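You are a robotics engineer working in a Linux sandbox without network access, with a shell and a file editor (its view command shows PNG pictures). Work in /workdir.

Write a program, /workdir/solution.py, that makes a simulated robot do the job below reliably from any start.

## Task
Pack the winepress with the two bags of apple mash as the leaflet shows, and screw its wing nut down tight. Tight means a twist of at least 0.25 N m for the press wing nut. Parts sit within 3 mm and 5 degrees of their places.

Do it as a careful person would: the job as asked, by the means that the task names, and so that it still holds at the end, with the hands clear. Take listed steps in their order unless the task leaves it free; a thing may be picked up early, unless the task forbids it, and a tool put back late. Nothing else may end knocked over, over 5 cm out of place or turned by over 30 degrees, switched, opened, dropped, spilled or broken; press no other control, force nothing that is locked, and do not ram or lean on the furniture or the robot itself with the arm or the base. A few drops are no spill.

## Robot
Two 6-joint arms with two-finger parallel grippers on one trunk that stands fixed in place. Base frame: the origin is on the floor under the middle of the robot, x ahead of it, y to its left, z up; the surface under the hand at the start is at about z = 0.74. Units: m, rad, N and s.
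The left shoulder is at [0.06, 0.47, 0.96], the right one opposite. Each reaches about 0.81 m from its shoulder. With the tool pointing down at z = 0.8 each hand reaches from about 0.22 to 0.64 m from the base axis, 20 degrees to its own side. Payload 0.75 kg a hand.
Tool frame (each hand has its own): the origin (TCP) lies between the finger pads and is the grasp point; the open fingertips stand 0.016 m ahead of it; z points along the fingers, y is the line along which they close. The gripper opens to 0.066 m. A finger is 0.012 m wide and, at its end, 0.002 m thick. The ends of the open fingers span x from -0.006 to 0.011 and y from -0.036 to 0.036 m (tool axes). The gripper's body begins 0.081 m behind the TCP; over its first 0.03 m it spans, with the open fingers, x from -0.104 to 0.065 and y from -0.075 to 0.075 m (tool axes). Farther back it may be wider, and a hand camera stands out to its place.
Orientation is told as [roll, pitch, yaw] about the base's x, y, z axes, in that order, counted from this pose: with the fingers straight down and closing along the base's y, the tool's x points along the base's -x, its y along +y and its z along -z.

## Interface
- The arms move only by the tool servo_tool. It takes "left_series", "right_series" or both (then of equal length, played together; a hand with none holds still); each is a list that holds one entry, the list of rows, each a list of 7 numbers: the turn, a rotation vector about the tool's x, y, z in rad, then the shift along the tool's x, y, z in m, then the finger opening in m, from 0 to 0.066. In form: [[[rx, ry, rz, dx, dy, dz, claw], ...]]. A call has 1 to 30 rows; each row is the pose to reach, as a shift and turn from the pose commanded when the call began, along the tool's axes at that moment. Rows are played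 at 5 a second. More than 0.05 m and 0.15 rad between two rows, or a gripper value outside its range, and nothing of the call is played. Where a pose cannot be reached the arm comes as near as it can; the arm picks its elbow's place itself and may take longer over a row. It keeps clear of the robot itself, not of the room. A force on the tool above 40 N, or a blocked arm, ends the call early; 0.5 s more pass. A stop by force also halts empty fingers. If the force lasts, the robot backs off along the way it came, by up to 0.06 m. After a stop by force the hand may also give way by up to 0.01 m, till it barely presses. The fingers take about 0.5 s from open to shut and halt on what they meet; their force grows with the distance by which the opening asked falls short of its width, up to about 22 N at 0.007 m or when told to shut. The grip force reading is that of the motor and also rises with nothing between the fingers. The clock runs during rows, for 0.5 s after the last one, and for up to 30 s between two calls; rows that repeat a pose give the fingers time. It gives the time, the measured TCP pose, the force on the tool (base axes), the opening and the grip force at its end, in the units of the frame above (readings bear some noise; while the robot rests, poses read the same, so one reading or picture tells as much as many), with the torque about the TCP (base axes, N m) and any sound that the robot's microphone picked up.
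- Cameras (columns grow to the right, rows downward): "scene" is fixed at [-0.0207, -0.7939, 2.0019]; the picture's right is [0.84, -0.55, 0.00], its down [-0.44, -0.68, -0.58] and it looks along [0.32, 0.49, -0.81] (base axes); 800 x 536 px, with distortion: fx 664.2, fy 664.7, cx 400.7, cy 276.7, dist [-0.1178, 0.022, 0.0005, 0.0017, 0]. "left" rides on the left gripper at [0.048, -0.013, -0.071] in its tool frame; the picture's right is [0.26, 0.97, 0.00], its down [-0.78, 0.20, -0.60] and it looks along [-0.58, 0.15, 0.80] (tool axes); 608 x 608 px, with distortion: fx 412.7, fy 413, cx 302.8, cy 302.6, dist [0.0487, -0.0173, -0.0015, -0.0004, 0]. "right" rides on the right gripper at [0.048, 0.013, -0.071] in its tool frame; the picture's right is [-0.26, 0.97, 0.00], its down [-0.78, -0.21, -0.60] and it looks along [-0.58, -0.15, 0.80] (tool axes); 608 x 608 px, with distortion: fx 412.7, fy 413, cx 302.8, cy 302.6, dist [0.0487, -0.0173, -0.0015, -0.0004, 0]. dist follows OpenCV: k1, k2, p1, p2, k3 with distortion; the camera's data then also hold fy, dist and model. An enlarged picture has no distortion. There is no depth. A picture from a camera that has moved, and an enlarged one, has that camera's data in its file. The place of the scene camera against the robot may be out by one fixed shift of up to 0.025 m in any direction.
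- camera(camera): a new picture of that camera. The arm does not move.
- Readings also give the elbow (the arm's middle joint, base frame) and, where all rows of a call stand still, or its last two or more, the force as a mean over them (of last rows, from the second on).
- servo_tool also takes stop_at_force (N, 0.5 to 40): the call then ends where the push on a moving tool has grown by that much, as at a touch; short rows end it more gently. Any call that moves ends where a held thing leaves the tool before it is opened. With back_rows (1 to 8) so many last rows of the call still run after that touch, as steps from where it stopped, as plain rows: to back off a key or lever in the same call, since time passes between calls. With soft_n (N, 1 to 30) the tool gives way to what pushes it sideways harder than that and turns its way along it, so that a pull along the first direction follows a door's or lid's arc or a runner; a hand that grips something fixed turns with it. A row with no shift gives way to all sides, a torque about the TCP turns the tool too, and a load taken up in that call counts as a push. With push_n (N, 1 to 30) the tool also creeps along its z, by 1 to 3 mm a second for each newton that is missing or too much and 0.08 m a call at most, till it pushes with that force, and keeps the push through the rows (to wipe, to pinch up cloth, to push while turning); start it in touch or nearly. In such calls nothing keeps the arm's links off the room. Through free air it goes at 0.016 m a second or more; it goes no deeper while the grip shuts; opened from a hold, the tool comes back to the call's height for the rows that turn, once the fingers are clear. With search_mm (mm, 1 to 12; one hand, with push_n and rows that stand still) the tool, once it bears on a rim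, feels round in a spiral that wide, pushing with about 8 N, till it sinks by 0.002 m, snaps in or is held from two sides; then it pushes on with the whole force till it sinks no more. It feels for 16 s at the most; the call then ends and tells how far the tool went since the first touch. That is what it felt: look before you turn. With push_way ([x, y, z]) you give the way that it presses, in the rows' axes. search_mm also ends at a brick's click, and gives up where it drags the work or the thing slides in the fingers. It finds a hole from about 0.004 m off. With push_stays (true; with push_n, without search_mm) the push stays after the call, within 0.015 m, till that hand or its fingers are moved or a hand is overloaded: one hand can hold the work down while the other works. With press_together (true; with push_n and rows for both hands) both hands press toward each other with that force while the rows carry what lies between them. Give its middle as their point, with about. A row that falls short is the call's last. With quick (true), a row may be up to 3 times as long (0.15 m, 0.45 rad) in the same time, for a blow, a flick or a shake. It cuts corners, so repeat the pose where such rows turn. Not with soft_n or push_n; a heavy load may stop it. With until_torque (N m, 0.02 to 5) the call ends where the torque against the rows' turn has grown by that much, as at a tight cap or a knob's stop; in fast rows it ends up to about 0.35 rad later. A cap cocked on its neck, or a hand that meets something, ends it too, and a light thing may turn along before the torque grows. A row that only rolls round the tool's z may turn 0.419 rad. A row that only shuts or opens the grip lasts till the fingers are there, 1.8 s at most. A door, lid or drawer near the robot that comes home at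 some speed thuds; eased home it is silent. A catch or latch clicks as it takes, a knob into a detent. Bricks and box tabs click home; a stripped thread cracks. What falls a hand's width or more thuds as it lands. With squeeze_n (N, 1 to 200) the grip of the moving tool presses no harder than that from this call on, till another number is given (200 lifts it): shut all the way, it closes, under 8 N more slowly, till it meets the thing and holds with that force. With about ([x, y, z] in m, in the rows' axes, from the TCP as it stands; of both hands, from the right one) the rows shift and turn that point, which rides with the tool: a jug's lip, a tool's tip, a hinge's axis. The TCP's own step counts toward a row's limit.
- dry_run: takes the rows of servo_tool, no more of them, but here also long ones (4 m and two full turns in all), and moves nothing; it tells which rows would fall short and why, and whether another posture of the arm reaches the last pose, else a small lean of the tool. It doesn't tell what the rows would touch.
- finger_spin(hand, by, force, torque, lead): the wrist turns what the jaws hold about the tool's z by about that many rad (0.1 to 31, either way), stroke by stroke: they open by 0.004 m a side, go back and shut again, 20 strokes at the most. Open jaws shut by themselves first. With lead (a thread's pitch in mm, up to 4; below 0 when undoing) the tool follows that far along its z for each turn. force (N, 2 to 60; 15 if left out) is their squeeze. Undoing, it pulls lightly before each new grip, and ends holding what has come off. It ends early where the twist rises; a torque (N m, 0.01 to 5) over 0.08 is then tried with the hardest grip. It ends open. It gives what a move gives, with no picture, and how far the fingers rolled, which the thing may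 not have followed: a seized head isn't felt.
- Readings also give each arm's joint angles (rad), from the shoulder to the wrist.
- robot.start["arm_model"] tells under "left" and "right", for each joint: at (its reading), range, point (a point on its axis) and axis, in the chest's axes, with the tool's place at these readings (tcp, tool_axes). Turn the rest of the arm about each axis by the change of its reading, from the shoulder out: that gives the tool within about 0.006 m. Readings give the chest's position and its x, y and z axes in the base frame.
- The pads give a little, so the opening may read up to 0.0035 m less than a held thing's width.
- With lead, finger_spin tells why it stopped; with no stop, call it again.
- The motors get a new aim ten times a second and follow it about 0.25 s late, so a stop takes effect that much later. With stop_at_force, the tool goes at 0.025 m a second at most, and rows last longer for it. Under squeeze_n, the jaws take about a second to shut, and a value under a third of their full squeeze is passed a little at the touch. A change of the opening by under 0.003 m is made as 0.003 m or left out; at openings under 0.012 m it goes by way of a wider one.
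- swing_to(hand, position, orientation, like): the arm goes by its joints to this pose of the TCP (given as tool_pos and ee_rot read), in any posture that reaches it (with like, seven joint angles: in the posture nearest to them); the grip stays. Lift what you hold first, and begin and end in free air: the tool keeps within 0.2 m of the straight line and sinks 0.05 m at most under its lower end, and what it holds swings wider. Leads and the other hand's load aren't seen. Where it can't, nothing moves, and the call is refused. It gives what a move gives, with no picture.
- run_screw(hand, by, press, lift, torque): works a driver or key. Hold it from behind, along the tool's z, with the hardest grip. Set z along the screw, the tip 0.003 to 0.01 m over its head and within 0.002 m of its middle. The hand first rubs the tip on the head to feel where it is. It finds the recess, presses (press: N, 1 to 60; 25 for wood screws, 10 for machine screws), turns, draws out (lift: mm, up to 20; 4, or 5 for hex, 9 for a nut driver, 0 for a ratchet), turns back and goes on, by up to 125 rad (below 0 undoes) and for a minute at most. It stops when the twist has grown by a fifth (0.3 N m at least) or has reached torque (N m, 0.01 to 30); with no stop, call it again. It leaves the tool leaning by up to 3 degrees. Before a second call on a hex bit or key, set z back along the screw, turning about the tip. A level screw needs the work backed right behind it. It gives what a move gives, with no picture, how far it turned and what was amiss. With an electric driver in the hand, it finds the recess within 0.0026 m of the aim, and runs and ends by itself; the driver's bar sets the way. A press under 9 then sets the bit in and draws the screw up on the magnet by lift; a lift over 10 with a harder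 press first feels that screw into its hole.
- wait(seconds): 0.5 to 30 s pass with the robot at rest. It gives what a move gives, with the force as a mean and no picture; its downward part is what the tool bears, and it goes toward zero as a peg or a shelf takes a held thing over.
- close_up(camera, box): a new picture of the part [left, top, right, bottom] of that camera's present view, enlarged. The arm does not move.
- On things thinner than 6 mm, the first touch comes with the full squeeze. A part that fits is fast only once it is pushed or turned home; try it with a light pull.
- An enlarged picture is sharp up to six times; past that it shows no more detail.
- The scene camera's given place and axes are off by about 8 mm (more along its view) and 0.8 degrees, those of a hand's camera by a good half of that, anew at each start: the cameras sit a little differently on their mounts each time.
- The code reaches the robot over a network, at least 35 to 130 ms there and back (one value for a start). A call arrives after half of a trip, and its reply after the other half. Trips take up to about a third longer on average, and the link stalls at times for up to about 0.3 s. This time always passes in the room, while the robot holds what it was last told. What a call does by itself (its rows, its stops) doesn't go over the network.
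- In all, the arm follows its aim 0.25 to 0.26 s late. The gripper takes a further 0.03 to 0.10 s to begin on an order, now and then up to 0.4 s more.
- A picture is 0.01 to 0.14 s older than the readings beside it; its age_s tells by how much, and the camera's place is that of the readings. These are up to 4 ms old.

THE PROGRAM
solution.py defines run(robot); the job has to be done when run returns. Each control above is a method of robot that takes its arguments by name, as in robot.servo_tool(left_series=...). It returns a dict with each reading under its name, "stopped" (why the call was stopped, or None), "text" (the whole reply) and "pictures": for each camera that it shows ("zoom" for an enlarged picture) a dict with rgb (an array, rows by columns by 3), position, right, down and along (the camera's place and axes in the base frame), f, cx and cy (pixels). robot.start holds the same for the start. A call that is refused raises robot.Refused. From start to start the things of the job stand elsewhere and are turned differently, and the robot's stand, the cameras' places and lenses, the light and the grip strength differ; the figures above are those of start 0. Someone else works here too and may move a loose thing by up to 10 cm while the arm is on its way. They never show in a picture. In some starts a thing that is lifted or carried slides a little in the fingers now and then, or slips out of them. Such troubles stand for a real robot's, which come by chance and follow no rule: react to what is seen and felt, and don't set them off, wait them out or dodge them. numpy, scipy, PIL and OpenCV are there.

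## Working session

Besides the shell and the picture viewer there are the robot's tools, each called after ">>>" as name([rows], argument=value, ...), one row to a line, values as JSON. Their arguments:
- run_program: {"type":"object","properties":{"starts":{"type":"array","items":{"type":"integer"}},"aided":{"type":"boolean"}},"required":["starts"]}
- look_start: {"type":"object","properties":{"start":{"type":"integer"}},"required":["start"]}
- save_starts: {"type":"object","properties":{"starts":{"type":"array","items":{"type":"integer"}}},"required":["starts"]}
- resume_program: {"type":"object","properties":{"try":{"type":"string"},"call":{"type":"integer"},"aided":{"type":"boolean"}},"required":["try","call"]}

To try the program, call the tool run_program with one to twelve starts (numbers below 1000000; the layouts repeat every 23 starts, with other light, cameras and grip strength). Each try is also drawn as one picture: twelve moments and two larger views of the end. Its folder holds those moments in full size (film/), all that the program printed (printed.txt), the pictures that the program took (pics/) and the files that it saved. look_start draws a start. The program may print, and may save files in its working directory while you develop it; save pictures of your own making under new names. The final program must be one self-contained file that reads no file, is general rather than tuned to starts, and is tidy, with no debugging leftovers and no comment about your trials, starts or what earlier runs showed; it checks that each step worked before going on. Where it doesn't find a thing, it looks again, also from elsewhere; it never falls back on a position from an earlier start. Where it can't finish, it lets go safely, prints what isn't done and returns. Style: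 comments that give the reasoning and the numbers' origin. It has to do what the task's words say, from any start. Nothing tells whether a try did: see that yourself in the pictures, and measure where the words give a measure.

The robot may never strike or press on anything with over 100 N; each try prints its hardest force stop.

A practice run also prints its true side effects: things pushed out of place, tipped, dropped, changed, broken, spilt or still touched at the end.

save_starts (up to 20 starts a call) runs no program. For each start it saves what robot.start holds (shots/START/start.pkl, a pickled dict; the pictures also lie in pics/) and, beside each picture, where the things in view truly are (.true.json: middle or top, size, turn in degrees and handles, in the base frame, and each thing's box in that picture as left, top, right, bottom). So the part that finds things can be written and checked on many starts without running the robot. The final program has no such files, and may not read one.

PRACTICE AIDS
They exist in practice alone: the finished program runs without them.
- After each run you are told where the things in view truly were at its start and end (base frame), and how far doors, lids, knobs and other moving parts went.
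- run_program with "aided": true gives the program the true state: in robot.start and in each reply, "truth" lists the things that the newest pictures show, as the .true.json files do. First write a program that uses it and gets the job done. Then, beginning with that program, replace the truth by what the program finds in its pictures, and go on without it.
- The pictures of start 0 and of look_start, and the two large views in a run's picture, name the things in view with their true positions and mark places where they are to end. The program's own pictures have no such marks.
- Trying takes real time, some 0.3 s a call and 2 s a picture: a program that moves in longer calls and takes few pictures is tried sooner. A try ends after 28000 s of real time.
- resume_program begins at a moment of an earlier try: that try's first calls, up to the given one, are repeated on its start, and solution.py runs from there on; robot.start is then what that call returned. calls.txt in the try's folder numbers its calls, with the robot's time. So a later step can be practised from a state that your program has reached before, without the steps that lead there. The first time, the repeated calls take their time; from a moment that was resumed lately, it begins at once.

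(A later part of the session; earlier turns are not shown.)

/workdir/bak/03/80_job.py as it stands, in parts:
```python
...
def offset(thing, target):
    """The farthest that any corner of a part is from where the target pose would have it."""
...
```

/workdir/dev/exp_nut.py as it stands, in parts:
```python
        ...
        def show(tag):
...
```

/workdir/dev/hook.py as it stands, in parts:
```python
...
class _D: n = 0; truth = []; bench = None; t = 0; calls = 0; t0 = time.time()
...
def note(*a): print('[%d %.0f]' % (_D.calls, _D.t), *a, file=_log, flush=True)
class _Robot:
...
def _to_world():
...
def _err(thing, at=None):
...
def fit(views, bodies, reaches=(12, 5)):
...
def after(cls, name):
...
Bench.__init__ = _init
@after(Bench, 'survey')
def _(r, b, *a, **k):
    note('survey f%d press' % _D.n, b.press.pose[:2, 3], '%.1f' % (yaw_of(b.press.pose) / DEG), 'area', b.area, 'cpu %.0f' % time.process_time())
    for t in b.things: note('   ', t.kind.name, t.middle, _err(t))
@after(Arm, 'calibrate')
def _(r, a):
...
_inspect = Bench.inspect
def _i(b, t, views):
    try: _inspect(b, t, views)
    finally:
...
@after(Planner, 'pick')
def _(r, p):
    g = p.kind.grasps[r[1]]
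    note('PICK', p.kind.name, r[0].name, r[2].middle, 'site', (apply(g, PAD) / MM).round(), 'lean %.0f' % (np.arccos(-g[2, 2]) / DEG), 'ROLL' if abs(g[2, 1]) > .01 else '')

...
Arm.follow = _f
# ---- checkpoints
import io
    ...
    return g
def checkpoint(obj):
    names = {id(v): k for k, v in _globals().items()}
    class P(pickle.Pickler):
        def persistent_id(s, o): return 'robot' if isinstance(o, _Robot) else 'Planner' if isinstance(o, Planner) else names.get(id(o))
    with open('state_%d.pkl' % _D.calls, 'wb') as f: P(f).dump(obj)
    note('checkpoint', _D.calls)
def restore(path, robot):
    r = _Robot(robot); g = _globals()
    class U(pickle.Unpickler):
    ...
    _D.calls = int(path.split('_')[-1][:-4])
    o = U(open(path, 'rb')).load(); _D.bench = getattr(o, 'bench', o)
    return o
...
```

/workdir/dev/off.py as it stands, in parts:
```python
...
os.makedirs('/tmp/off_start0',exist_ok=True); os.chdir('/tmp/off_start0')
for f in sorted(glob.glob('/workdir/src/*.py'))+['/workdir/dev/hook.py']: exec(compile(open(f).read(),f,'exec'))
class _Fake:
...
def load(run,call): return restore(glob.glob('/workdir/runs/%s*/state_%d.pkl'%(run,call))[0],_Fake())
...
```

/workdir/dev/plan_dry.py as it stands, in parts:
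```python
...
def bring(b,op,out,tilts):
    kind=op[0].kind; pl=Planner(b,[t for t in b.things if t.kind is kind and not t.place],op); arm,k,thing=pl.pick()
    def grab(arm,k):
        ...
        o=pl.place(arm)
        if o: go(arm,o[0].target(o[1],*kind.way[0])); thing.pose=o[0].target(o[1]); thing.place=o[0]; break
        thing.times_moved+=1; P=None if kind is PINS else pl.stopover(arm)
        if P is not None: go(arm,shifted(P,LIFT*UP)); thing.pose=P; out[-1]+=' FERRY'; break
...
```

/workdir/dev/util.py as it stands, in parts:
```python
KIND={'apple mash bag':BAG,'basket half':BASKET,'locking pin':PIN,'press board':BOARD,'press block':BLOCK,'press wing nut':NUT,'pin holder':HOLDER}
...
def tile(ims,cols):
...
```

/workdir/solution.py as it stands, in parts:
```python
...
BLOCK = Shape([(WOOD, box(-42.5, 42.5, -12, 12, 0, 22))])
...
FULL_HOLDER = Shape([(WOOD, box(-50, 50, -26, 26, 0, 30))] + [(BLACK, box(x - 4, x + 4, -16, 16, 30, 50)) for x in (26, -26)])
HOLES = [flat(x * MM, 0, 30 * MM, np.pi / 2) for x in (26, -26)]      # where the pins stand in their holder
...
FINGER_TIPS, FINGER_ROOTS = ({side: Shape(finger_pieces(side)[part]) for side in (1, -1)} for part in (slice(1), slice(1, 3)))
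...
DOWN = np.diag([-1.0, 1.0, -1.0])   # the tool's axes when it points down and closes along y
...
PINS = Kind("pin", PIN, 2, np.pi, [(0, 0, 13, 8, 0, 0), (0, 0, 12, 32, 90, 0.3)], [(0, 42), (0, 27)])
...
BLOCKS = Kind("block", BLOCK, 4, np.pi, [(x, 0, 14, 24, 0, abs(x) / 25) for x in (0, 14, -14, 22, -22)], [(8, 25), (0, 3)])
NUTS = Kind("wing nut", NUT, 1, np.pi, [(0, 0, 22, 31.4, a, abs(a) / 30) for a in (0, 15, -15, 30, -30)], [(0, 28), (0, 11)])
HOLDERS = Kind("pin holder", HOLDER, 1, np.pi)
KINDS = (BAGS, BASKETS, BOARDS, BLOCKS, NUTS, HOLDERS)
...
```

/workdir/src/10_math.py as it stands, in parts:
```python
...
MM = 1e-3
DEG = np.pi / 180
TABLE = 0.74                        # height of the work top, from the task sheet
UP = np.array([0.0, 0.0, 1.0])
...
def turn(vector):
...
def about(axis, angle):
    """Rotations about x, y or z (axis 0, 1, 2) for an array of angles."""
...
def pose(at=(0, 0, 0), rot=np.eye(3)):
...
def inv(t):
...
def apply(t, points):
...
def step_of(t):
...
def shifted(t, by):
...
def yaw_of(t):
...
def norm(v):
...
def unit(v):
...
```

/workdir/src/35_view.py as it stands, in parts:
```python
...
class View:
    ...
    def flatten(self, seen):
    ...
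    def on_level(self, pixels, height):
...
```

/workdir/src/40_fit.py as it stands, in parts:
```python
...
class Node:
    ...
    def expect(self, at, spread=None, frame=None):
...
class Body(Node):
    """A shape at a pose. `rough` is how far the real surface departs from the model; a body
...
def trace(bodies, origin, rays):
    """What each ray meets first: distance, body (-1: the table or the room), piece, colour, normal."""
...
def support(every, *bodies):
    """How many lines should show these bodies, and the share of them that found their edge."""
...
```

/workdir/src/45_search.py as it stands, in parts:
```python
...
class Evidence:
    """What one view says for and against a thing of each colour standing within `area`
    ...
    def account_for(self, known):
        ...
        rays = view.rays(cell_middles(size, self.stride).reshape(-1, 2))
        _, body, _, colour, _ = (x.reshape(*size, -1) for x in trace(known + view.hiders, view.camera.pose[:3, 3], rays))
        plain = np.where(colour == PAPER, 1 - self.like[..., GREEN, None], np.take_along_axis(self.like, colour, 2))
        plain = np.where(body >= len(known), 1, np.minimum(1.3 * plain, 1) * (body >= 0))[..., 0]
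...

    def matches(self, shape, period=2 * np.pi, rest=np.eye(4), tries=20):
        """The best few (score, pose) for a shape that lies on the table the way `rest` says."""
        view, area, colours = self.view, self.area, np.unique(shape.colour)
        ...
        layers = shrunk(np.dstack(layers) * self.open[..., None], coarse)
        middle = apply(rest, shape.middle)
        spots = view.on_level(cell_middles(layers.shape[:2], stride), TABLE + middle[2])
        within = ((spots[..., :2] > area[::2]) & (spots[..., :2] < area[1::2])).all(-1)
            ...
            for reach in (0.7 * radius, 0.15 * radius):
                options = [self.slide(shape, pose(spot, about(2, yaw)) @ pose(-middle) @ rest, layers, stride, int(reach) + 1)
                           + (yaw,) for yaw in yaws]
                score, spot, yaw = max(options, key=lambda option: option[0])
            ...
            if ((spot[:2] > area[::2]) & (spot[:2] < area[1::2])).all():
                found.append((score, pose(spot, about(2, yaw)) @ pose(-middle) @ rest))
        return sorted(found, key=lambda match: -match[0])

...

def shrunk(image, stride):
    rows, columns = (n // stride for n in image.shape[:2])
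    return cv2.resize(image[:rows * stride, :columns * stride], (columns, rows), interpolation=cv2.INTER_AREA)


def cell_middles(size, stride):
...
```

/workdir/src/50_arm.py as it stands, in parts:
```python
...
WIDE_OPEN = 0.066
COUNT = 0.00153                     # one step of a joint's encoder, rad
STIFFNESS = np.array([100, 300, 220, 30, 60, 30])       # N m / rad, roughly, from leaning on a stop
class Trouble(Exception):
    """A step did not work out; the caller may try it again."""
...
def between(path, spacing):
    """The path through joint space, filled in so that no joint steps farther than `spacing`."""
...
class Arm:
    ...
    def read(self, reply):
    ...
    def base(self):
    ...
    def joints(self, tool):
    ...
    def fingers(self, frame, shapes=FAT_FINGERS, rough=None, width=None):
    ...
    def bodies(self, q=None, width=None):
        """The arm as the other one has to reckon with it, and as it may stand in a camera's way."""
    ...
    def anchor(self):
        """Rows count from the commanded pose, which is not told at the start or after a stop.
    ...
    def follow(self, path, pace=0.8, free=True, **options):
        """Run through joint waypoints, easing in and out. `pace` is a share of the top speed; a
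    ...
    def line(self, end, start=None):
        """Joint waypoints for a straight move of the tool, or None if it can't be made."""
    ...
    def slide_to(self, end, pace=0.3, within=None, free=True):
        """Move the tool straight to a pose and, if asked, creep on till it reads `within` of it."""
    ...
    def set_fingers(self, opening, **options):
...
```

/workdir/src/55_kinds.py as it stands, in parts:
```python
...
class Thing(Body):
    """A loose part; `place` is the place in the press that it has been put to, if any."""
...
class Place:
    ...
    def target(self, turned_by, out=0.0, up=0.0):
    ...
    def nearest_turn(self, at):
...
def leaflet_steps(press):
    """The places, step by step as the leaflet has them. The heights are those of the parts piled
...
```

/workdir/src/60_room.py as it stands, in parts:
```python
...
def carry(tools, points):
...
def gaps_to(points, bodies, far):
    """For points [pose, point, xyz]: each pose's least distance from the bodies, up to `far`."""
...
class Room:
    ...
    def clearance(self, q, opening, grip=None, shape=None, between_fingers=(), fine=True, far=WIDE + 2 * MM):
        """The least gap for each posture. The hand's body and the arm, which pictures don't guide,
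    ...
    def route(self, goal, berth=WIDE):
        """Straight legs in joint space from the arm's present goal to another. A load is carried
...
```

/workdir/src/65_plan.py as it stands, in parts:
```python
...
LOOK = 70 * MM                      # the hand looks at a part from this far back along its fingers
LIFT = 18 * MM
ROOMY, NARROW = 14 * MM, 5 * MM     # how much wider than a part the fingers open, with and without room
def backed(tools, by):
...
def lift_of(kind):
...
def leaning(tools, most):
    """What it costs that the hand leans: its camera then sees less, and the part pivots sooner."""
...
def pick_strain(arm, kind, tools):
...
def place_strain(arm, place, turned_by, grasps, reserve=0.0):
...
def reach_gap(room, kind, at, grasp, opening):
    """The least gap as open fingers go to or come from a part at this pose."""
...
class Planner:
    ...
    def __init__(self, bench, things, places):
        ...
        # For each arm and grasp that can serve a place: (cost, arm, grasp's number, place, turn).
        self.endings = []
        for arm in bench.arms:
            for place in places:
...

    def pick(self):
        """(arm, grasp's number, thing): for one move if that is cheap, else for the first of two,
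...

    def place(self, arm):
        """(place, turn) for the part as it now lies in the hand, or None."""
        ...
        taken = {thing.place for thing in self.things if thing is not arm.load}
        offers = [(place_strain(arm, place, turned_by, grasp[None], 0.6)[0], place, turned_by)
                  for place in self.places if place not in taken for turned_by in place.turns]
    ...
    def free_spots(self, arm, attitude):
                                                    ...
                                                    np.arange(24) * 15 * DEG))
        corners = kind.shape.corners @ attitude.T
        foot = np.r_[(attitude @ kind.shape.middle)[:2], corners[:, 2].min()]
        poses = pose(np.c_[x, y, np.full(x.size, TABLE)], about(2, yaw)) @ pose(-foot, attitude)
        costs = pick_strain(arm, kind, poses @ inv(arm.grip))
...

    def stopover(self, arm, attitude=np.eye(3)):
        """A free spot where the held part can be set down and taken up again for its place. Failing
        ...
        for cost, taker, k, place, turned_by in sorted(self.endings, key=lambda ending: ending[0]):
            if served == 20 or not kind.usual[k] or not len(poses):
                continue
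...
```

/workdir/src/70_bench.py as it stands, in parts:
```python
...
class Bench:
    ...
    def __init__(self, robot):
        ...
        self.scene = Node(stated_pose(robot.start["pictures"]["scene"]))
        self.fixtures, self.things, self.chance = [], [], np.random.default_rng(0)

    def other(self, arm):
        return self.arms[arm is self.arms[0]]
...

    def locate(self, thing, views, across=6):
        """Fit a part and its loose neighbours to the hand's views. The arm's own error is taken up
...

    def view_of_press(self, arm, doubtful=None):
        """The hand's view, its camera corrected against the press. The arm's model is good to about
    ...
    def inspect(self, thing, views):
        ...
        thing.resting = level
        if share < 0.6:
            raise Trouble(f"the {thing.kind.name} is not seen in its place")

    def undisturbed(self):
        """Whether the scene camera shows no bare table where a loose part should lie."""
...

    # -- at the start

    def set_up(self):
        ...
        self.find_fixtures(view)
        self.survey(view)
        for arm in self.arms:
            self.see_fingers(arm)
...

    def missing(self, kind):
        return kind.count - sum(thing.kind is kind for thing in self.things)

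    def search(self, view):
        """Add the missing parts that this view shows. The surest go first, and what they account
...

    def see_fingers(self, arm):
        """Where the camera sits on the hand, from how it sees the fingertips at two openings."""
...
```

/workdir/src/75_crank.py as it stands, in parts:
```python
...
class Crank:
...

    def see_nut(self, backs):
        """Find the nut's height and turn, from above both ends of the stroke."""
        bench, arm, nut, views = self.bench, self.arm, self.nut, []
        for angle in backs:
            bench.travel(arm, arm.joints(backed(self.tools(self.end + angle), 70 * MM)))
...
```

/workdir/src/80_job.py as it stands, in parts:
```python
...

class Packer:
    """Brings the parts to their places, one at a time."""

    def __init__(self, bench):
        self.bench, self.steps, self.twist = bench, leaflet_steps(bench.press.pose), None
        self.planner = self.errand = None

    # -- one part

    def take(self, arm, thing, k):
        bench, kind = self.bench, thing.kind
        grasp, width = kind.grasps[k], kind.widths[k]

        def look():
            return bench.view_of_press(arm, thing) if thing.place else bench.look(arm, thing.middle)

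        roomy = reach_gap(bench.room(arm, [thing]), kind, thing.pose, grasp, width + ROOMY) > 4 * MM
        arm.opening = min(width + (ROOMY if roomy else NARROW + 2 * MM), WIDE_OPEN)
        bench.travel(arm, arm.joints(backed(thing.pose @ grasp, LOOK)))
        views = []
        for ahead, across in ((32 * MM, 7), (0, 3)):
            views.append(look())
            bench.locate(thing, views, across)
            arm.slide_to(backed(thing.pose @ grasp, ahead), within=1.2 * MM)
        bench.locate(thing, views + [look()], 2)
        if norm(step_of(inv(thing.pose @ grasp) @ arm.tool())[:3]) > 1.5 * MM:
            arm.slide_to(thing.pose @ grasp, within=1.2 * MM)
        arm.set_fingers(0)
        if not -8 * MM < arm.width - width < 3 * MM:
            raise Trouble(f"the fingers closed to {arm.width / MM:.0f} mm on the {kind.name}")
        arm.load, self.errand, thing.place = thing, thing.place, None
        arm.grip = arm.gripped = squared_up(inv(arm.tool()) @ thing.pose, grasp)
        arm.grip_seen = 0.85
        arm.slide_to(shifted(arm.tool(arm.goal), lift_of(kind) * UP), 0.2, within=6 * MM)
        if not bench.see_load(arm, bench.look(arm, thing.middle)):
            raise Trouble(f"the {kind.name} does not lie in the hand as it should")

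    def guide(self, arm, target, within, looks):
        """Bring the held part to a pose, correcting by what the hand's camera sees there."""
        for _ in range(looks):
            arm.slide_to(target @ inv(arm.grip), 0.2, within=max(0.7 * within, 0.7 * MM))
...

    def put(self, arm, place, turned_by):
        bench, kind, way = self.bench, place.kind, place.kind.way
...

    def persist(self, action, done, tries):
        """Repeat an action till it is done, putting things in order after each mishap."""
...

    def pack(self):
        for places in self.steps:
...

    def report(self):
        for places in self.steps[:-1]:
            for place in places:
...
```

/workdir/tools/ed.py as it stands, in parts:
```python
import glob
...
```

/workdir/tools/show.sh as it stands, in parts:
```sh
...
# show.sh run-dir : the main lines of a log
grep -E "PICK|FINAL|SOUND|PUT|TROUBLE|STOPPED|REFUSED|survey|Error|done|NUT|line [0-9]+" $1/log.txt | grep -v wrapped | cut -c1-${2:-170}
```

```bash
cd /workdir && python3 - <<'EOF'
import sys; sys.path.insert(0,'/workdir/tools')
from ed import *
# ---- search
sub('45','''        _, body, _, colour, _ = (x.reshape(*size, -1) for x in trace(known + view.hiders, view.camera.pose[:3, 3], rays))
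''','''        depth, body, _, colour, _ = (x.reshape(*size, -1) for x in trace(known + view.hiders, view.camera.pose[:3, 3], rays))
        self.rays, self.depth = rays, np.where(body >= len(known), 0, depth).ravel()
''')
sub('45','''    def matches(self, shape, period=2 * np.pi, rest=np.eye(4), tries=20):
        """The best few (score, pose) for a shape that lies on the table the way `rest` says."""''','''    def matches(self, shape, period=2 * np.pi, tries=20):
        """The best few (score, pose) for a shape that stands upright on the table."""''')
sub('45','''        middle = apply(rest, shape.middle)
        spots = view.on_level(cell_middles(layers.shape[:2], stride), TABLE + middle[2])''','''        spots = view.on_level(cell_middles(layers.shape[:2], stride), TABLE + shape.middle[2])''')
sub('45','''pose(spot, about(2, yaw)) @ pose(-middle) @ rest, layers, stride, int(reach) + 1)
                           + (yaw,) for yaw in yaws]''','''pose(spot, about(2, yaw)) @ pose(-shape.middle), layers, stride, int(reach) + 1)
                           + (yaw,) for yaw in yaws]''')
sub('45','found.append((score, pose(spot, about(2, yaw)) @ pose(-middle) @ rest))','found.append((score, pose(spot, about(2, yaw)) @ pose(-shape.middle)))')
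sub('45','''

def shrunk(image, stride):''','''
    def stray(self, shape):
        """Per cell: how much it has of the shape's colours, and how much of that nothing known accounts for."""
        own = self.like[..., np.unique(shape.colour)].max(-1)
        return own, own * self.open

    def leads(self, shape):
        """Spots on the table where the most of a shape's colours is unaccounted for."""
        spots = self.view.on_level(cell_middles(self.open.shape, self.stride), TABLE + shape.half.min())
        within = ((spots[..., :2] > self.area[::2] - (0.02, 0)) & (spots[..., :2] < self.area[1::2])).all(-1)
        radius = shape.radius / self.cell
        crowd = cv2.GaussianBlur(self.stray(shape)[1] * within, (0, 0), 0.4 * radius)
        peaks = (crowd == ndimage.maximum_filter(crowd, int(2 * radius) | 1)) & (crowd > 0.08)
        return list(spots[peaks][np.argsort(-crowd[peaks])[:3]])

    def cover(self, shape, points):
        """For clouds [pose, point, xyz] of a shape: the area that each covers of its stray colours,
        less what it covers of other colours."""
        view, (own, stray) = self.view, self.stray(shape)
        coarse = max(int(round(shape.radius / 9 / self.cell)), 1)
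        gain = shrunk(stray - (1 - own), coarse)
        seen = (points - view.camera.pose[:3, 3].astype(np.float32)) @ view.camera.pose[:3, :3].astype(np.float32)
        u, v = np.moveaxis(view.flatten(seen) / (self.stride * coarse), -1, 0)
        shown = (u >= 0) & (u < gain.shape[1]) & (v >= 0) & (v < gain.shape[0])
        u, v = u * shown, v * shown
        shown &= norm(seen) < self.depth[(v * coarse).astype(int) * own.shape[1] + (u * coarse).astype(int)] + 3 * MM
        cells = np.sort(np.where(shown, v.astype(int) * gain.shape[1] + u.astype(int), -1), 1)
        return (gain.ravel()[cells] * (np.diff(cells, prepend=-1) > 0)).sum(1) * (coarse * self.cell) ** 2


def tumbled(shape, evidences, spot, chance):
    """Poses near a spot, in any attitude, at which a shape covers its stray colours in all the views.
    Thousands are tried at random, and the best of them are improved by ever smaller random steps."""
    cloud, seeds = shape.cloud(shape.radius / 9) - shape.middle, []
    for evidence in evidences:
        ends = evidence.view.camera.pose[:3, 3] + evidence.rays * (evidence.depth - shape.half.min())[:, None]
        odds = evidence.stray(shape)[1].ravel().astype(float) ** 3 * (norm(ends - spot) < 0.17) + 1e-9
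        seeds.append(ends[chance.choice(len(ends), 2000, p=odds / odds.sum())])

    def rated(middles, rots):
        points = carry(pose(middles, rots.as_matrix()), cloud)
        sunk = np.maximum(TABLE - points[..., 2].min(1), 0)[:, None] * UP
        return sum(e.cover(shape, points + sunk[:, None].astype(np.float32)) for e in evidences), middles + sunk, rots

    middles = np.vstack(seeds)
    scores, middles, rots = rated(middles, Rotation.from_quat(chance.normal(size=(len(middles), 4))))
    best = np.argsort(-scores)[:40]
    for size in np.geomspace(0.5, 0.06, 16):
        parents = np.repeat(best, 24)
        steps = chance.normal(0, size, (len(parents), 6)) * chance.random((len(parents), 1))
        steps[::24] = 0
        scores, middles, rots = rated(middles[parents] + 0.4 * shape.radius * steps[:, :3], Rotation.from_rotvec(steps[:, 3:]) * rots[parents])
        best = scores.reshape(-1, 24).argmax(1) + np.arange(0, len(parents), 24)
    best, found = best[np.argsort(-scores[best])], []
    for at in pose(middles[best], rots[best].as_matrix()) @ pose(-shape.middle):
        if all(offset(shape, at, other) > 0.4 * shape.radius for other in found):
            found.append(at)
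    return found[:8]


def shrunk(image, stride):''')

# ---- bench
sub('70','''        self.fixtures, self.things, self.chance = [], [], np.random.default_rng(0)
''','''        self.fixtures, self.things, self.chance = [], [], np.random.default_rng(0)
        self.mishaps = []               # spots at which something was lost sight of
''')
cut('70','    def locate(self, thing, views, across=6):','    def view_of_press','''    def refit(self, views, spot, across, thing=None):
        """Fit the loose parts near a spot to the hand's views. The arm's own error is taken up by
        the parts, so that they are right as seen from this hand."""
        near = [t for t in self.things if t is thing or not t.place and norm(t.middle - spot) < 0.16]
        for t in near:
            t.expect(t.pose, spread_of(across, 1.3, 0.5, across) if t.upright else spread_of(*[across] * 4))
        every = fit(views, self.bodies(), (2 * across, across, 2))
        for t in near:
            count, share = support(every, t)
            t.expect(t.pose if count > 25 and share > 0.55 else t.guess)
        return every

    def locate(self, thing, views, across):
        count, share = support(self.refit(views, thing.middle, across, thing), thing)
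        if count < 25 or share < 0.55:
            self.lose(thing)
            raise Trouble(f"the {thing.kind.name} is not where it was")

''')
sub('70','''        if share < 0.6:
            raise Trouble(f"the {thing.kind.name} is not seen in its place")
''','''        if share < 0.6:
            self.lose(thing)
        return share >= 0.6
''')
sub('70','''    # -- at the start
''','''    # -- when something is not where it was

    def missing(self, kind):
        return kind.count - sum(thing.kind is kind for thing in self.things)

    def lose(self, thing):
        self.things.remove(thing)
        self.mishaps.append(thing.middle)
        for pin in [t for t in self.things if thing.kind is HOLDERS and t.kind is PINS and norm(t.middle - thing.middle) < 0.05]:
            self.things.remove(pin)

    def survey(self):
        """Strike out the loose parts that the scene camera no longer shows, then look for all that
        is missing: where it was last seen, where the scene camera hints, and all round the press."""
        for arm in self.arms:
            self.park(arm)
        view, ring = self.overview(sharp=True), [about(2, angle) @ (0.15, 0, 0) for angle in np.arange(6) * 60 * DEG]
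        for thing in [t for t in self.things if not t.place and t.kind is not PINS]:
            trial = Body(thing.shape, thing.pose, spread_of(5, 1, 1, 4), thing.rough)
            count, share = support(fit([view], [trial] + [Body(b.shape, b.pose) for b in self.bodies([thing])], (8, 4)), trial)
            if count > 12 and share < 0.6:
                self.lose(thing)
        evidence, seen = Evidence(view, self.bodies(), self.area), []
        top = apply(self.press.pose, (0, 0, 0.13))
        hints = [spot for kind in filter(self.missing, KINDS) for spot in evidence.leads(kind.shape)]
        below = [np.r_[spot[:2], TABLE + 0.02] for spot in self.mishaps]
        shaken = any(norm((spot - top)[:2]) < 0.16 and spot[2] > TABLE + 0.06 for spot in self.mishaps)
        for spot in [top] * shaken + hints[:1] + below + hints[1:] + [top, *apply(self.press.pose, ring)]:
            if (spot is top and shaken or any(map(self.missing, KINDS))) and all(norm(spot - other) > 0.05 for other in seen):
                self.examine(spot)
                seen.append(spot)
        self.mishaps = []

    def look_round(self, spot):
        """Up to three views of a spot, from sides that differ as much as may be."""
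        arm, options = max(((arm, self.viewpoints(arm, spot, (0.24, 0.34), 0.04)) for arm in self.arms),
                           key=lambda offer: len(offer[1]) - 100 * norm(offer[0].base[:3, 3] - spot))
        self.park(self.other(arm))
        views, sides = [], unit((arm.tool(options) @ arm.mount)[:, :3, 3] - spot) if len(options) else []
        for _ in range(min(len(options), 3)):
            used = [unit(view.camera.pose[:3, 3] - spot) for view in views]
            self.travel(arm, options[(np.minimum(norm(sides[:, None] - used).min(1), 0.7) if used else sides[:, 2]).argmax()])
            views.append(self.look(arm, spot))
        return views

    def examine(self, spot):
        """Add the missing parts that lie near a spot, and check those that have been put in."""
        views = self.look_round(spot)
        if views:
            self.refit(views, spot, 5)
            self.add_missing(views, spot)
            every = fit(views, self.bodies(), (2,))
            for thing in [t for t in self.things if t.place and norm(t.middle - spot) < 0.1 and support(every, t)[0] > 100]:
                self.inspect(thing, views)
            self.add_missing(views, spot)

    def add_missing(self, views, spot):
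        for kind in KINDS:
            for _ in range(self.missing(kind)):
                thing = self.make_out(kind, views, spot)
                if thing is None:
                    break
                self.things.append(thing)
                for place in self.vacancies(kind):
                    if offset(kind.shape, thing.pose, place.target(place.nearest_turn(thing.pose))) < 12 * MM:
                        thing.place = place
                        self.inspect(thing, views)
                        break

    def vacancies(self, kind):
        return [p for places in self.steps for p in places if p.kind is kind and not any(t.place is p for t in self.things)]

    def make_out(self, kind, views, spot):
        """The part of this kind that the views show near a spot, lying in any attitude, or None."""
        shape, hiders = kind.shape, [Body(body.shape, body.pose) for body in self.bodies()]
        evidences = [Evidence(view, hiders, self.area) for view in views]
        usual = [place.target(place.turns[0]) for place in self.vacancies(kind)]
        usual += [t.pose @ hole for t in self.things for hole in HOLES if t.kind is HOLDERS and kind is PINS]
        flips = [pose(shape.middle, about(axis, np.pi)) @ pose(-shape.middle) for axis in range(3)]

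        def tried(at):
            thing = Thing(kind, at)
            thing.expect(at, spread_of(6, 6, 8, 8), pose(thing.middle))
            count, share = support(fit(views, [thing] + hiders, (9, 4, 2)), thing)
            points = apply(thing.pose, shape.cloud(shape.radius / 9))[None].astype(np.float32)
            sound = (gaps_to(points[0, :, None], hiders, MM) < -4 * MM).mean() < 0.2
            stray = sum(evidence.cover(shape, points)[0] for evidence in evidences) / (len(views) * shape.radius ** 2)
            return count * (share - 0.55) * (sound and stray > 0.05), thing

        results = [tried(at) for at in tumbled(shape, evidences, spot, self.chance) + usual if norm(at[:3, 3] - spot) < 0.25]
        if not results:
            return None
        best = max(results, key=lambda result: result[0])
        merit, thing = max([best] + [tried(best[1].pose @ flip) for flip in flips], key=lambda result: result[0])
        at = thing.pose @ flips[0] if kind.two_faced and thing.pose[2, 2] < 0 else thing.pose
        middle = apply(at, shape.middle)
        if at[2, 2] > np.cos(5 * DEG) and abs(at[2, 3] - TABLE) < 8 * MM:
            at = pose(middle, about(2, yaw_of(at))) @ pose(-shape.middle)
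        thing.expect(at)
        return thing if merit > 10 else None

    # -- at the start
''')
sub('70','''        self.survey(view)
        for arm in self.arms:''','''        self.steps = leaflet_steps(self.press.pose)
        self.find_parts(view)
        for arm in self.arms:''')
cut('70','    def missing(self, kind):\n        return kind.count - sum(thing.kind is kind for thing in self.things)\n\n    def search','    def see_fingers','''    def find_parts(self, view):
        """The parts that stand upright on the table. The surest go first, and what they account
        for is no longer mistaken for a piece of their neighbours in the second round."""
        for least in (0.45, 0.3):
            evidence, found = Evidence(view, self.bodies(), self.area), []
            hiders = [Body(body.shape, body.pose) for body in self.bodies()]
            for kind in filter(self.missing, KINDS[:-1]):
                shape = FULL_HOLDER if kind is HOLDERS else kind.shape
                for score, at in evidence.matches(shape, kind.period)[:kind.count + 3]:
                    body = Body(shape, at, spread_of(5, 0.01, 0.01, 6), kind.rough)
                    count, share = support(fit([view], [body] + hiders, (8, 4)), body)
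                    found += [(score * share, kind, body.pose)] if share > 0.7 and count > 12 else []
            for merit, kind, at in sorted(found, key=lambda match: -match[0] * match[1].shape.radius ** 0.5):
                points = apply(at, kind.shape.cloud(9 * MM))[:, None].astype(np.float32)
                if merit > least and self.missing(kind) and (gaps_to(points, self.bodies(), MM) < 0).mean() < 0.1:
                    self.things.append(Thing(kind, at))
        self.things += [Thing(PINS, thing.pose @ hole) for thing in self.things if thing.kind is HOLDERS for hole in HOLES]

''')

# ---- planner
cut('65','    def pick(self):','    def place(self, arm):','''    def pick(self, patient):
        """(arm, grasp's number, thing): for one move if that is cheap, else for the first of two,
        between which the part is set down nearer to the press or changes hands. The part and its
        place are chosen so that the next part can still reach the other place."""
        kind = self.kind
        strains = {(arm, thing): np.where(kind.usual | (not thing.upright), pick_strain(arm, kind, thing.pose @ kind.grasps), np.inf)
                   for arm in self.bench.arms for thing in self.things}

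        def surcharge(arm, k, thing, place, turned_by):
            cost = self.place_cost(arm, k, place, turned_by)
            return cost if cost == np.inf else cost + self.pick_cost(arm, k, thing)

        taken = {thing.place for thing in self.things}
        moves = {(thing, place): cheapest([(cost + 0.5 * strains[arm, thing][k], arm, k, thing, place, turned_by)
                                           for cost, arm, k, to, turned_by in self.endings if to is place], surcharge, tries=250)
                 for thing in self.things for place in self.places if thing.place is place or place not in taken and not thing.place}
        cheap = {pair: cost for pair, (cost, _) in moves.items() if cost < (np.inf if patient else 12)}
        if cheap:
            pair = min(cheap, key=lambda pair: 1.1 * cheap[pair] + min([20] + [cheap[p] for p in cheap if not {*p} & {*pair}]))
            self.meant = pair[1]
            return moves[pair][1][:3]
        resting = np.min([leaning(pose(rot=rest) @ kind.grasps, 70 * DEG) for rest in kind.rests], 0).clip(0, 5)
        offers = [(kind.costs[k] + resting[k] + 0.5 * costs[k], arm, k, thing)
                  for (arm, thing), costs in strains.items() for k in np.flatnonzero(costs < np.inf)]
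        return cheapest(offers, self.pick_cost, tries=600)[1]

''')
sub('65','''        self.endings = []
''','''        self.endings, self.meant = [], None
''')
sub('65','''        offers = [(place_strain(arm, place, turned_by, grasp[None], 0.6)[0], place, turned_by)''','''        offers = [(place_strain(arm, place, turned_by, grasp[None], 0.6)[0] + 5 * (place is not self.meant), place, turned_by)''')
sub('65','''        corners = kind.shape.corners @ attitude.T
        foot = np.r_[(attitude @ kind.shape.middle)[:2], corners[:, 2].min()]
''','''        # Where the fingertips reach lower than the part, it is let go that much above the table.
        tips = np.vstack([apply(tip.pose, tip.shape.corners) for tip in arm.fingers(inv(arm.grip), FINGER_TIPS, width=arm.width + ROOMY)])
        foot = np.r_[(attitude @ kind.shape.middle)[:2], min((kind.shape.corners @ attitude[2]).min(), (tips @ attitude[2]).min() - 3 * MM)]
''')
sub('65','def stopover(self, arm, attitude=np.eye(3)):','def stopover(self, arm, attitude):')
sub('65','''            if served == 20 or not kind.usual[k] or not len(poses):''','''            if served == 20 or attitude[2, 2] > 0.9 and not kind.usual[k] or not len(poses):''')

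# ---- job
cut('80','class Packer:','    def guide(','''class Packer:
    """Brings the parts to their places, one at a time."""

    def __init__(self, bench):
        self.bench, self.twist = bench, None
        self.planner = self.errand = None
        self.detours = 0                # moves that led to no place since the last one that did

    # -- one part

    def grasp(self, arm, thing, k):
        """Close in on a part, looking at it three times, and shut the fingers. Returns how it lies in the hand."""
        bench, kind = self.bench, thing.kind
        grasp, width = kind.grasps[k], kind.widths[k]

        def look():
            return bench.view_of_press(arm, thing) if thing.place else bench.look(arm, thing.middle)

        roomy = reach_gap(bench.room(arm, [thing], alone=False), kind, thing.pose, grasp, width + ROOMY) > 4 * MM
        arm.opening = min(width + (ROOMY if roomy else NARROW + 2 * MM), WIDE_OPEN)
        bench.travel(arm, arm.joints(backed(thing.pose @ grasp, LOOK)))
        views = []
        for ahead, across in ((32 * MM, 7), (0, 3)):
            views.append(look())
            bench.locate(thing, views, across)
            arm.slide_to(backed(thing.pose @ grasp, ahead), within=1.2 * MM)
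        bench.locate(thing, views + [look()], 2)
        if norm(step_of(inv(thing.pose @ grasp) @ arm.tool())[:3]) > 1.5 * MM:
            arm.slide_to(thing.pose @ grasp, within=1.2 * MM)
        arm.set_fingers(0)
        if not -8 * MM < arm.width - width < 3 * MM or arm.width < EMPTY:
            raise Trouble(f"the fingers closed to {arm.width / MM:.0f} mm on the {kind.name}")
        lay = squared_up(inv(arm.tool()) @ thing.pose, grasp)
        # Which way up a fallen block lies, 22 or 24 mm wide, the fingers tell better than pictures.
        if kind is BLOCKS and kind.true[k] and (arm.width > 21.9 * MM) != (width > 23 * MM):
            lay = lay @ pose(BLOCK.middle, about(0, np.pi / 2)) @ pose(-BLOCK.middle)
        return lay

    def hold(self, arm, thing, lay):
        arm.load, arm.grip, arm.gripped, arm.grip_seen = thing, lay, lay, 0.85
        self.errand, thing.place = thing.place, None

    def check_load(self, arm):
        if not self.bench.see_load(arm, self.bench.look(arm, arm.tool()[:3, 3])):
            raise Trouble(f"the {arm.load.kind.name} does not lie in the hand as it should")

    def take(self, arm, k, thing):
        self.bench.park(self.bench.other(arm))
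        self.hold(arm, thing, self.grasp(arm, thing, k))
        arm.slide_to(shifted(arm.tool(arm.goal), lift_of(thing.kind) * UP), 0.2, within=6 * MM)
        self.check_load(arm)

    def hand_over(self, giver, at, k):
        bench, taker = self.bench, self.bench.other(giver)
        bench.travel(giver, giver.joints(at @ inv(giver.grip)))
        self.check_load(giver)
        lay = self.grasp(taker, giver.load, k)
        self.hold(taker, self.let_go(giver, NARROW), lay)
        giver.slide_to(backed(giver.tool(giver.goal), LOOK), 0.25)
        self.check_load(taker)
        bench.park(giver)

''')
cut('80','    def put(self, arm, place, turned_by):','    def persist(','''    def start_thread(self, arm, place, turned_by):
        """Give the nut up to a quarter turn. If the arm is stopped in that, the nut is on its thread all the same."""
        for twist in np.arange(1, 7) * 15 * DEG:
            tool = place.target(turned_by - twist, 0, -3 * MM) @ inv(arm.grip)
            if arm.line(tool) is None or arm.line(backed(tool, LOOK), tool) is None:
                return
            try:
                arm.slide_to(tool, free=False)
            except Trouble:
                return arm.anchor()

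    def put(self, arm, place, turned_by):
        bench, kind, way = self.bench, place.kind, place.kind.way
        if self.errand is place:                # it was only lifted off its seat, to be set straight
            way = [(0, lift_of(kind)), way[-1]]
        else:
            bench.travel(arm, arm.joints(place.target(turned_by, *way[0]) @ inv(arm.grip)))
        bench.see_load(arm, bench.view_of_press(arm))
        for out, up in way[:-1]:
            self.guide(arm, place.target(turned_by, out, up), 2 * MM, 2)
        self.guide(arm, place.target(turned_by, *way[-1]), MM, 3)
        self.press_home(arm, place.target(turned_by))
        if kind is NUTS:
            self.start_thread(arm, place, turned_by)
        thing, views = self.let_go(arm, NARROW), []
        thing.place, thing.resting, self.detours = place, False, 0
        thing.times_put += 1
        for back in (30 * MM, 40 * MM):
            arm.slide_to(backed(arm.tool(arm.goal), back), 0.25)
            views.append(bench.view_of_press(arm, thing))
        if not bench.inspect(thing, views):
            raise Trouble(f"the {kind.name} is not seen in its place")

    def set_down(self, arm, attitudes):
        """Set the load down on the table in the first of these attitudes that can be done, if any."""
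        bench = self.bench
        at = next((at for at in (self.planner.stopover(arm, attitude) for attitude in attitudes) if at is not None), None)
        if at is None:
            return False
        bench.travel(arm, arm.joints(shifted(at, LIFT * UP) @ inv(arm.grip)))
        bench.see_load(arm, bench.look(arm, at[:3, 3]))
        arm.slide_to(shifted(at, 3 * MM * UP) @ inv(arm.grip), 0.2, within=2 * MM)
        arm.slide_to(shifted(at, -2 * MM * UP) @ inv(arm.grip), 0.15, free=False)
        thing = self.let_go(arm, ROOMY - 2 * MM)
        thing.expect(at)
        arm.slide_to(backed(arm.tool(arm.goal), LOOK))
        if thing.upright:
            bench.locate(thing, [bench.look(arm, thing.middle)], 4)
        else:
            bench.lose(thing)                   # it may have settled any way
        return True

    def deliver(self, arm):
        """Put the load in its place. If this hand can't, set it down for a better grasp or pass it on."""
        for _ in range(3):
            offer = self.planner.place(arm)
            if offer:
                return self.put(arm, *offer)
            self.detours += 1
            if self.set_down(arm, arm.load.kind.rests):
                return None
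            offer = self.planner.meeting(arm)
            if offer is None:
                break
            self.hand_over(arm, *offer)
            arm = self.bench.other(arm)
        raise Trouble(f"the {arm.load.kind.name} can't be brought to its place as it is held")

    def bring_one(self, places):
        bench, kind = self.bench, places[0].kind
        if bench.mishaps or bench.missing(kind) or not bench.undisturbed():
            bench.survey()
            places = self.open_places(places)
        things = [t for t in bench.things if t.kind is kind and t.place in (None, *places)]
        if places and not things:
            raise Trouble(f"no {kind.name} is in sight")
        if places:
            self.planner = Planner(bench, things, places)
            offer = self.planner.pick(patient=self.detours > 0)
            if offer is None:
                raise Trouble(f"no grasp reaches a {kind.name}")
            self.take(*offer)
            self.deliver(offer[0])

    # -- after a mishap

    def draw_back(self, arm):
        """Get an empty hand clear of whatever it may be near, and park it."""
        if abs(arm.goal - arm.parked).max() > 0.1:
            if arm.width > EMPTY:
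                arm.set_fingers(max(arm.opening, arm.width + NARROW))
            back = arm.line(backed(arm.tool(), 50 * MM))
            if back is not None:
                arm.follow(back[1:], 0.3)
            self.bench.park(arm)

    def unload(self, arm):
        """Lift the load clear and set it down: as it should rest or, failing that, as it hangs."""
        raised = arm.line(shifted(arm.tool(), lift_of(arm.load.kind) * UP))
        if raised is not None:
            arm.follow(raised[1:], 0.2)
        self.bench.see_load(arm, self.bench.look(arm, arm.tool()[:3, 3]))
        if not self.set_down(arm, [*arm.load.kind.rests, arm.load.pose[:3, :3]]):
            raise Trouble(f"there is no free spot for the {arm.load.kind.name}")

    def free_hands(self):
        bench = self.bench
        for arm in bench.arms:
            if not arm.anchored:
                bench.mishaps.append(arm.tool()[:3, 3])
                arm.anchor()
            if arm.load:
                arm.set_fingers(0)
                if arm.width < EMPTY:
                    arm.load.expect(arm.tool() @ arm.grip)
                    bench.lose(arm.load)
                    arm.load = None
        for arm in sorted(bench.arms, key=lambda arm: arm.load is not None):
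            if arm.load:
                self.unload(arm)
            self.draw_back(arm)

    def recover(self):
        self.free_hands()
        self.bench.survey()

''')
cut('80','    def pack(self):','    def report(','''    def next_places(self):
        """The open places of the first step that has any. Once a later part is in, an earlier one
        is only seen to again if it is missing."""
        steps, things = self.bench.steps, self.bench.things
        for index, places in enumerate(steps):
            covered = any(t.place in later for t in things for later in steps[index + 1:])
            places = [p for p in self.open_places(places) if not (covered and any(t.place is p for t in things))]
            if places:
                return places
        return []

    def pack(self):
        self.persist(lambda: self.bring_one(self.next_places()), lambda: not self.next_places(), 70)
        self.persist(self.screw_down, lambda: self.twist, 8)

    def stand_back(self):
        for _ in range(3):
            try:
                return self.free_hands()
            except Trouble as trouble:
                print(f"Could not draw back: {trouble}.")

''')
sub('80','for places in self.steps[:-1]:','for places in self.bench.steps[:-1]:')
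sub('50','''COUNT = 0.00153''','''EMPTY = 3 * MM                      # shut fingers that read less hold nothing
COUNT = 0.00153''')
sub('75','def see_nut(self, backs):','def see_nut(self, angles):'); sub('75','for angle in backs:','for angle in angles:')
EOF
sed -n '/def persist/,$p' src/80_job.py
```

```text
    def persist(self, action, done, tries):
        """Repeat an action till it is done, putting things in order after each mishap."""
        shaken = False
        for _ in range(tries):
            if not shaken and done():
                return
            try:
                self.recover() if shaken else action()
                shaken = False
            except Trouble as trouble:
                print(f"Trying again: {trouble}.")
                shaken = True
        if shaken or not done():
            raise Trouble("it did not work out after many tries")

    # -- the whole job

    def open_places(self, places):
        """Those that lack their part. One that sits off by more than the pictures' own error
        leaves of the tolerance is set straight; the more often it has been, the more is let pass."""
        return [p for p in places if not any(t.place is p and t.resting and p.miss(t.pose) < 0.6 + 0.1 * t.times_put
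                                             for t in self.bench.things)]

    def screw_down(self):
        self.twist = Crank(self.bench, next(t for t in self.bench.things if t.kind is NUTS)).screw_down()

    def next_places(self):
        """The open places of the first step that has any. Once a later part is in, an earlier one
        is only seen to again if it is missing."""
        steps, things = self.bench.steps, self.bench.things
        for index, places in enumerate(steps):
            covered = any(t.place in later for t in things for later in steps[index + 1:])
            places = [p for p in self.open_places(places) if not (covered and any(t.place is p for t in things))]
            if places:
                return places
        return []

    def pack(self):
        self.persist(lambda: self.bring_one(self.next_places()), lambda: not self.next_places(), 70)
        self.persist(self.screw_down, lambda: self.twist, 8)

    def stand_back(self):
        for _ in range(3):
            try:
                return self.free_hands()
            except Trouble as trouble:
                print(f"Could not draw back: {trouble}.")

    def report(self):
        for places in self.bench.steps[:-1]:
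            for place in places:
                if not any(t.place is place and t.resting and place.miss(t.pose) < 1 for t in self.bench.things):
                    print(f"Not done: a {place.kind.name} is not in its place.")
        print(f"The wing nut is tight, at about {self.twist:.2f} N m." if self.twist else "Not done: the wing nut is not tight.")


def run(robot):
    bench, packer = Bench(robot), None
    try:
        bench.set_up()
        packer = Packer(bench)
        packer.pack()
    except Trouble as trouble:
        print(f"Stopping: {trouble}.")
    if packer:
        packer.stand_back()
        packer.report()
    else:
        print("Not done: nothing has been packed.")
```

```bash
cd /workdir && python3 - <<'EOF'
import sys; sys.path.insert(0,'/workdir/tools')
from ed import *
sub('70','''    def lose(self, thing):
        self.things.remove(thing)
''','''    def held(self, thing):
        return any(arm.load is thing for arm in self.arms)

    def lose(self, thing):
        if self.held(thing):
            return
        self.things.remove(thing)
''')
sub('70','spread_of(across, 1.3, 0.5, across) if t.upright else spread_of(*[across] * 4))','spread_of(across, 1.3, 0.5, across) if t.upright and not self.held(t) else spread_of(*[across] * 4))')
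sub('80','''                    arm.load.expect(arm.tool() @ arm.grip)
                    bench.lose(arm.load)
                    arm.load = None
''','''                    bench.lose(self.let_go(arm, 0))
''')
sub('80','if bench.mishaps or bench.missing(kind) or not bench.undisturbed():','if bench.mishaps or any(map(bench.missing, KINDS)) or not bench.undisturbed():')
cut('80','    def persist(','    # -- the whole job','''    def persist(self, action, done):
        """Repeat an action till it is done, putting things in order after each mishap."""
        shaken = False
        while shaken or not done():
            self.tries += 1
            if self.tries > 24:
                raise Trouble("it did not work out after many tries")
            try:
                self.recover() if shaken else action()
                shaken = False
            except Trouble as trouble:
                print(f"Trying again: {trouble}.")
                shaken = True

''')
sub('80','''lambda: not self.next_places(), 70)
        self.persist(self.screw_down, lambda: self.twist, 8)''','''lambda: not self.next_places())
        self.persist(self.screw_down, lambda: self.twist)''')
sub('80','''        self.detours = 0                # moves that led to no place since the last one that did
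''','''        self.detours = 0                # moves that led to no place since the last one that did
        self.tries = self.most = 0      # tries since the most parts so far were in their places
''')
sub('80','''            self.tries += 1
''','''            placed = sum(thing.place is not None for thing in self.bench.things)
            self.tries, self.most = (0, placed) if placed > self.most else (self.tries + 1, self.most)
''')
# ---- hooks
H='/workdir/dev/hook.py'
sub(H,'''@after(Bench, 'survey')
def _(r, b, *a, **k):
    note('survey f%d press' % _D.n, b.press.pose[:2, 3], '%.1f' % (yaw_of(b.press.pose) / DEG), 'area', b.area, 'cpu %.0f' % time.process_time())
    for t in b.things: note('   ', t.kind.name, t.middle, _err(t))
''','''@after(Bench, 'find_parts')
def _(r, b, *a, **k):
    note('survey f%d press' % _D.n, b.press.pose[:2, 3], '%.1f' % (yaw_of(b.press.pose) / DEG), 'area', b.area, 'cpu %.0f' % time.process_time(), 'missing', [k.name for k in KINDS if b.missing(k)])
    for t in b.things: note('   ', t.kind.name, t.middle, _err(t))
@after(Bench, 'survey')
def _(r, b): note('survey done; missing', [k.name for k in KINDS if b.missing(k)], 'cpu %.0f' % time.process_time())
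@after(Bench, 'lose')
def _(r, b, t): note('LOSE', t.kind.name, t.middle)
def _tru(kind, m):
    c = [t for t in _D.truth if KIND.get(t['name']) is kind.shape]
    if not c: return '?'
    t = min(c, key=lambda t: norm(apply(_to_world(), t['centre']) - m)); return '%s tilt %s' % (((m - apply(_to_world(), t['centre'])) / MM).round(), t.get('tilt'))
@after(Bench, 'look_round')
def _(views, b, spot):
    note('EXAMINE', spot, len(views)); _D.n += 1
    if views: cv2.imwrite('e%04d.jpg' % _D.n, tile([v.rgb[..., ::-1].clip(0, 255).astype(np.uint8) for v in views], 3)); _dump('exam_%d.pkl' % _D.calls, (b, views, spot, _D.truth))
@after(Bench, 'make_out')
def _(t, b, kind, views, spot):
    note('MADE OUT f%d' % _D.n, kind.name, t and '%s up %s err %s' % (t.middle, t.pose[2, :3], _tru(kind, t.middle)))
@after(Packer, 'set_down')
def _(r, p, arm, *a): note('SET DOWN', r)
@after(Packer, 'hand_over')
def _(r, p, arm, *a): note('HANDED OVER')
''')
sub(H,'''def _i(b, t, views):
    try: _inspect(b, t, views)''','''def _i(b, t, views):
    try: return _inspect(b, t, views)''')
sub(H,'''def _(r, p):
    g = p.kind''','''def _(r, p, **k):
    if r is None: return
    g = p.kind''')
sub(H,"'lean %.0f' % (np.arccos(-g[2, 2]) / DEG), 'ROLL'","'lean %.0f' % (np.arccos(-(r[2].pose @ g)[2, 2]) / DEG), 'ROLL'")
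sub(H,"'ROLL' if abs(g[2, 1]) > .01 else ''","'' if p.kind.true[r[1]] else 'ROLL'")
sub(H,'''def checkpoint(obj):
    names''','''def checkpoint(obj): _dump('state_%d.pkl' % _D.calls, obj); note('checkpoint', _D.calls)
def _dump(path, obj):
    names''')
sub(H,'''    with open('state_%d.pkl' % _D.calls, 'wb') as f: P(f).dump(obj)
    note('checkpoint', _D.calls)
''','''    with open(path, 'wb') as f: P(f).dump(obj)
''')
sub(H,'''    o = U(open(path, 'rb')).load(); _D.bench = getattr(o, 'bench', o)''','''    o = U(open(path, 'rb')).load(); _D.bench = o[0] if isinstance(o, tuple) else getattr(o, 'bench', o)''')
sub(H,'''# ---- checkpoints''','''# ---- practice drops: the fingers are opened on the way
_INJECT = float(open('/workdir/dev/inject.txt').read()); _luck = np.random.default_rng(_START + 1000); _dropped = set()
_travel = Bench.travel
def _tr(b, arm, goal, *a):
    key = sum(t.place is not None for t in b.things)
    if arm.load and key not in _dropped:
        _dropped.add(key)
        if _luck.random() < _INJECT:
            arm.fix = np.eye(4); path = between([arm.goal, *b.room(arm, alone=False).route(goal)], 0.02); path = path[1:int(len(path) * _luck.uniform(.15, .9)) + 2]
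            arm.follow(path, .35); t = arm.tool(arm.goal)
            low = apply(t @ arm.grip, arm.load.shape.corners)[:, 2].min() - TABLE
            for _ in range(5 if _luck.random() < .7 else 0):
                line = arm.line(pose(t[:3, 3], turn(_luck.normal(0, .4, 3)) @ t[:3, :3]))
                if line is not None and b.room(arm).clearance(line, arm.width, arm.grip, arm.load.shape).min() > .008: arm.follow(line[1:], .5); break
            note('INJECT', arm.load.kind.name, arm.tool()[:3, 3], 'above table %.0f' % (low / MM))
            arm.set_fingers(arm.width + .012); arm.anchored = False; raise Trouble('practice drop')
    _travel(b, arm, goal, *a)
Bench.travel = _tr
# ---- checkpoints''')
P='/workdir/dev/plan_dry.py'
sub(P,'arm,k,thing=pl.pick()','''o=pl.pick(b.detours>0)
    if o is None: raise Trouble('no grasp')
    arm,k,thing=o''')
sub(P,"thing.place=o[0]; break","thing.place=o[0]; b.detours=0; break")
sub(P,"thing.times_moved+=1; P=None if kind is PINS else pl.stopover(arm)","b.detours+=1; P=next((P for P in (pl.stopover(arm,r) for r in kind.rests) if P is not None),None)")
sub(P,"    return b\n","    b.detours=0; return b\n")
sub('/workdir/tools/show.sh','PICK|FINAL','PICK|INJECT|EXAMINE|MADE|LOSE|SET DOWN|HANDED|FINAL')
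EOF
echo 0 > dev/inject.txt; time python3 dev/plan_dry.py 2>&1 | cut -c1-250
```

```text
multiprocessing.pool.RemoteTraceback: 
"""
Traceback (most recent call last):
  File "/workdir/dev/plan_dry.py", line 40, in dry
    if op: bring(b,op,out,tilts)
           ~~~~~^^^^^^^^^^^^^^^^
  File "/workdir/dev/plan_dry.py", line 13, in bring
    kind=op[0].kind; pl=Planner(b,[t for t in b.things if t.kind is kind and not t.place],op); o=pl.pick(b.detours>0)
                                                                                                 ~~~~~~~^^^^^^^^^^^^^
  File "/workdir/dev/hook.py", line 45, in wrapped
    r = orig(*a, **k); f(r, *a, **k); return r
                       ~^^^^^^^^^^^^
TypeError: _() takes 2 positional arguments but 3 were given
"""

The above exception was the direct cause of the following exception:

Traceback (most recent call last):
  File "/workdir/dev/plan_dry.py", line 45, in <module>
    with mp.Pool(2) as pool: Rs=pool.map(dry,list(map(int,sys.argv[1:])) or range(20),1)
                                ~~~~~~~~^^^^^^^^^^^^^^^^^^^^^^^^^^^^^^^^^^^^^^^^^^^^^^^^
TypeError: _() takes 2 positional arguments but 3 were given
real	0m12.851s
user	0m24.101s
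sys	0m0.281s
```

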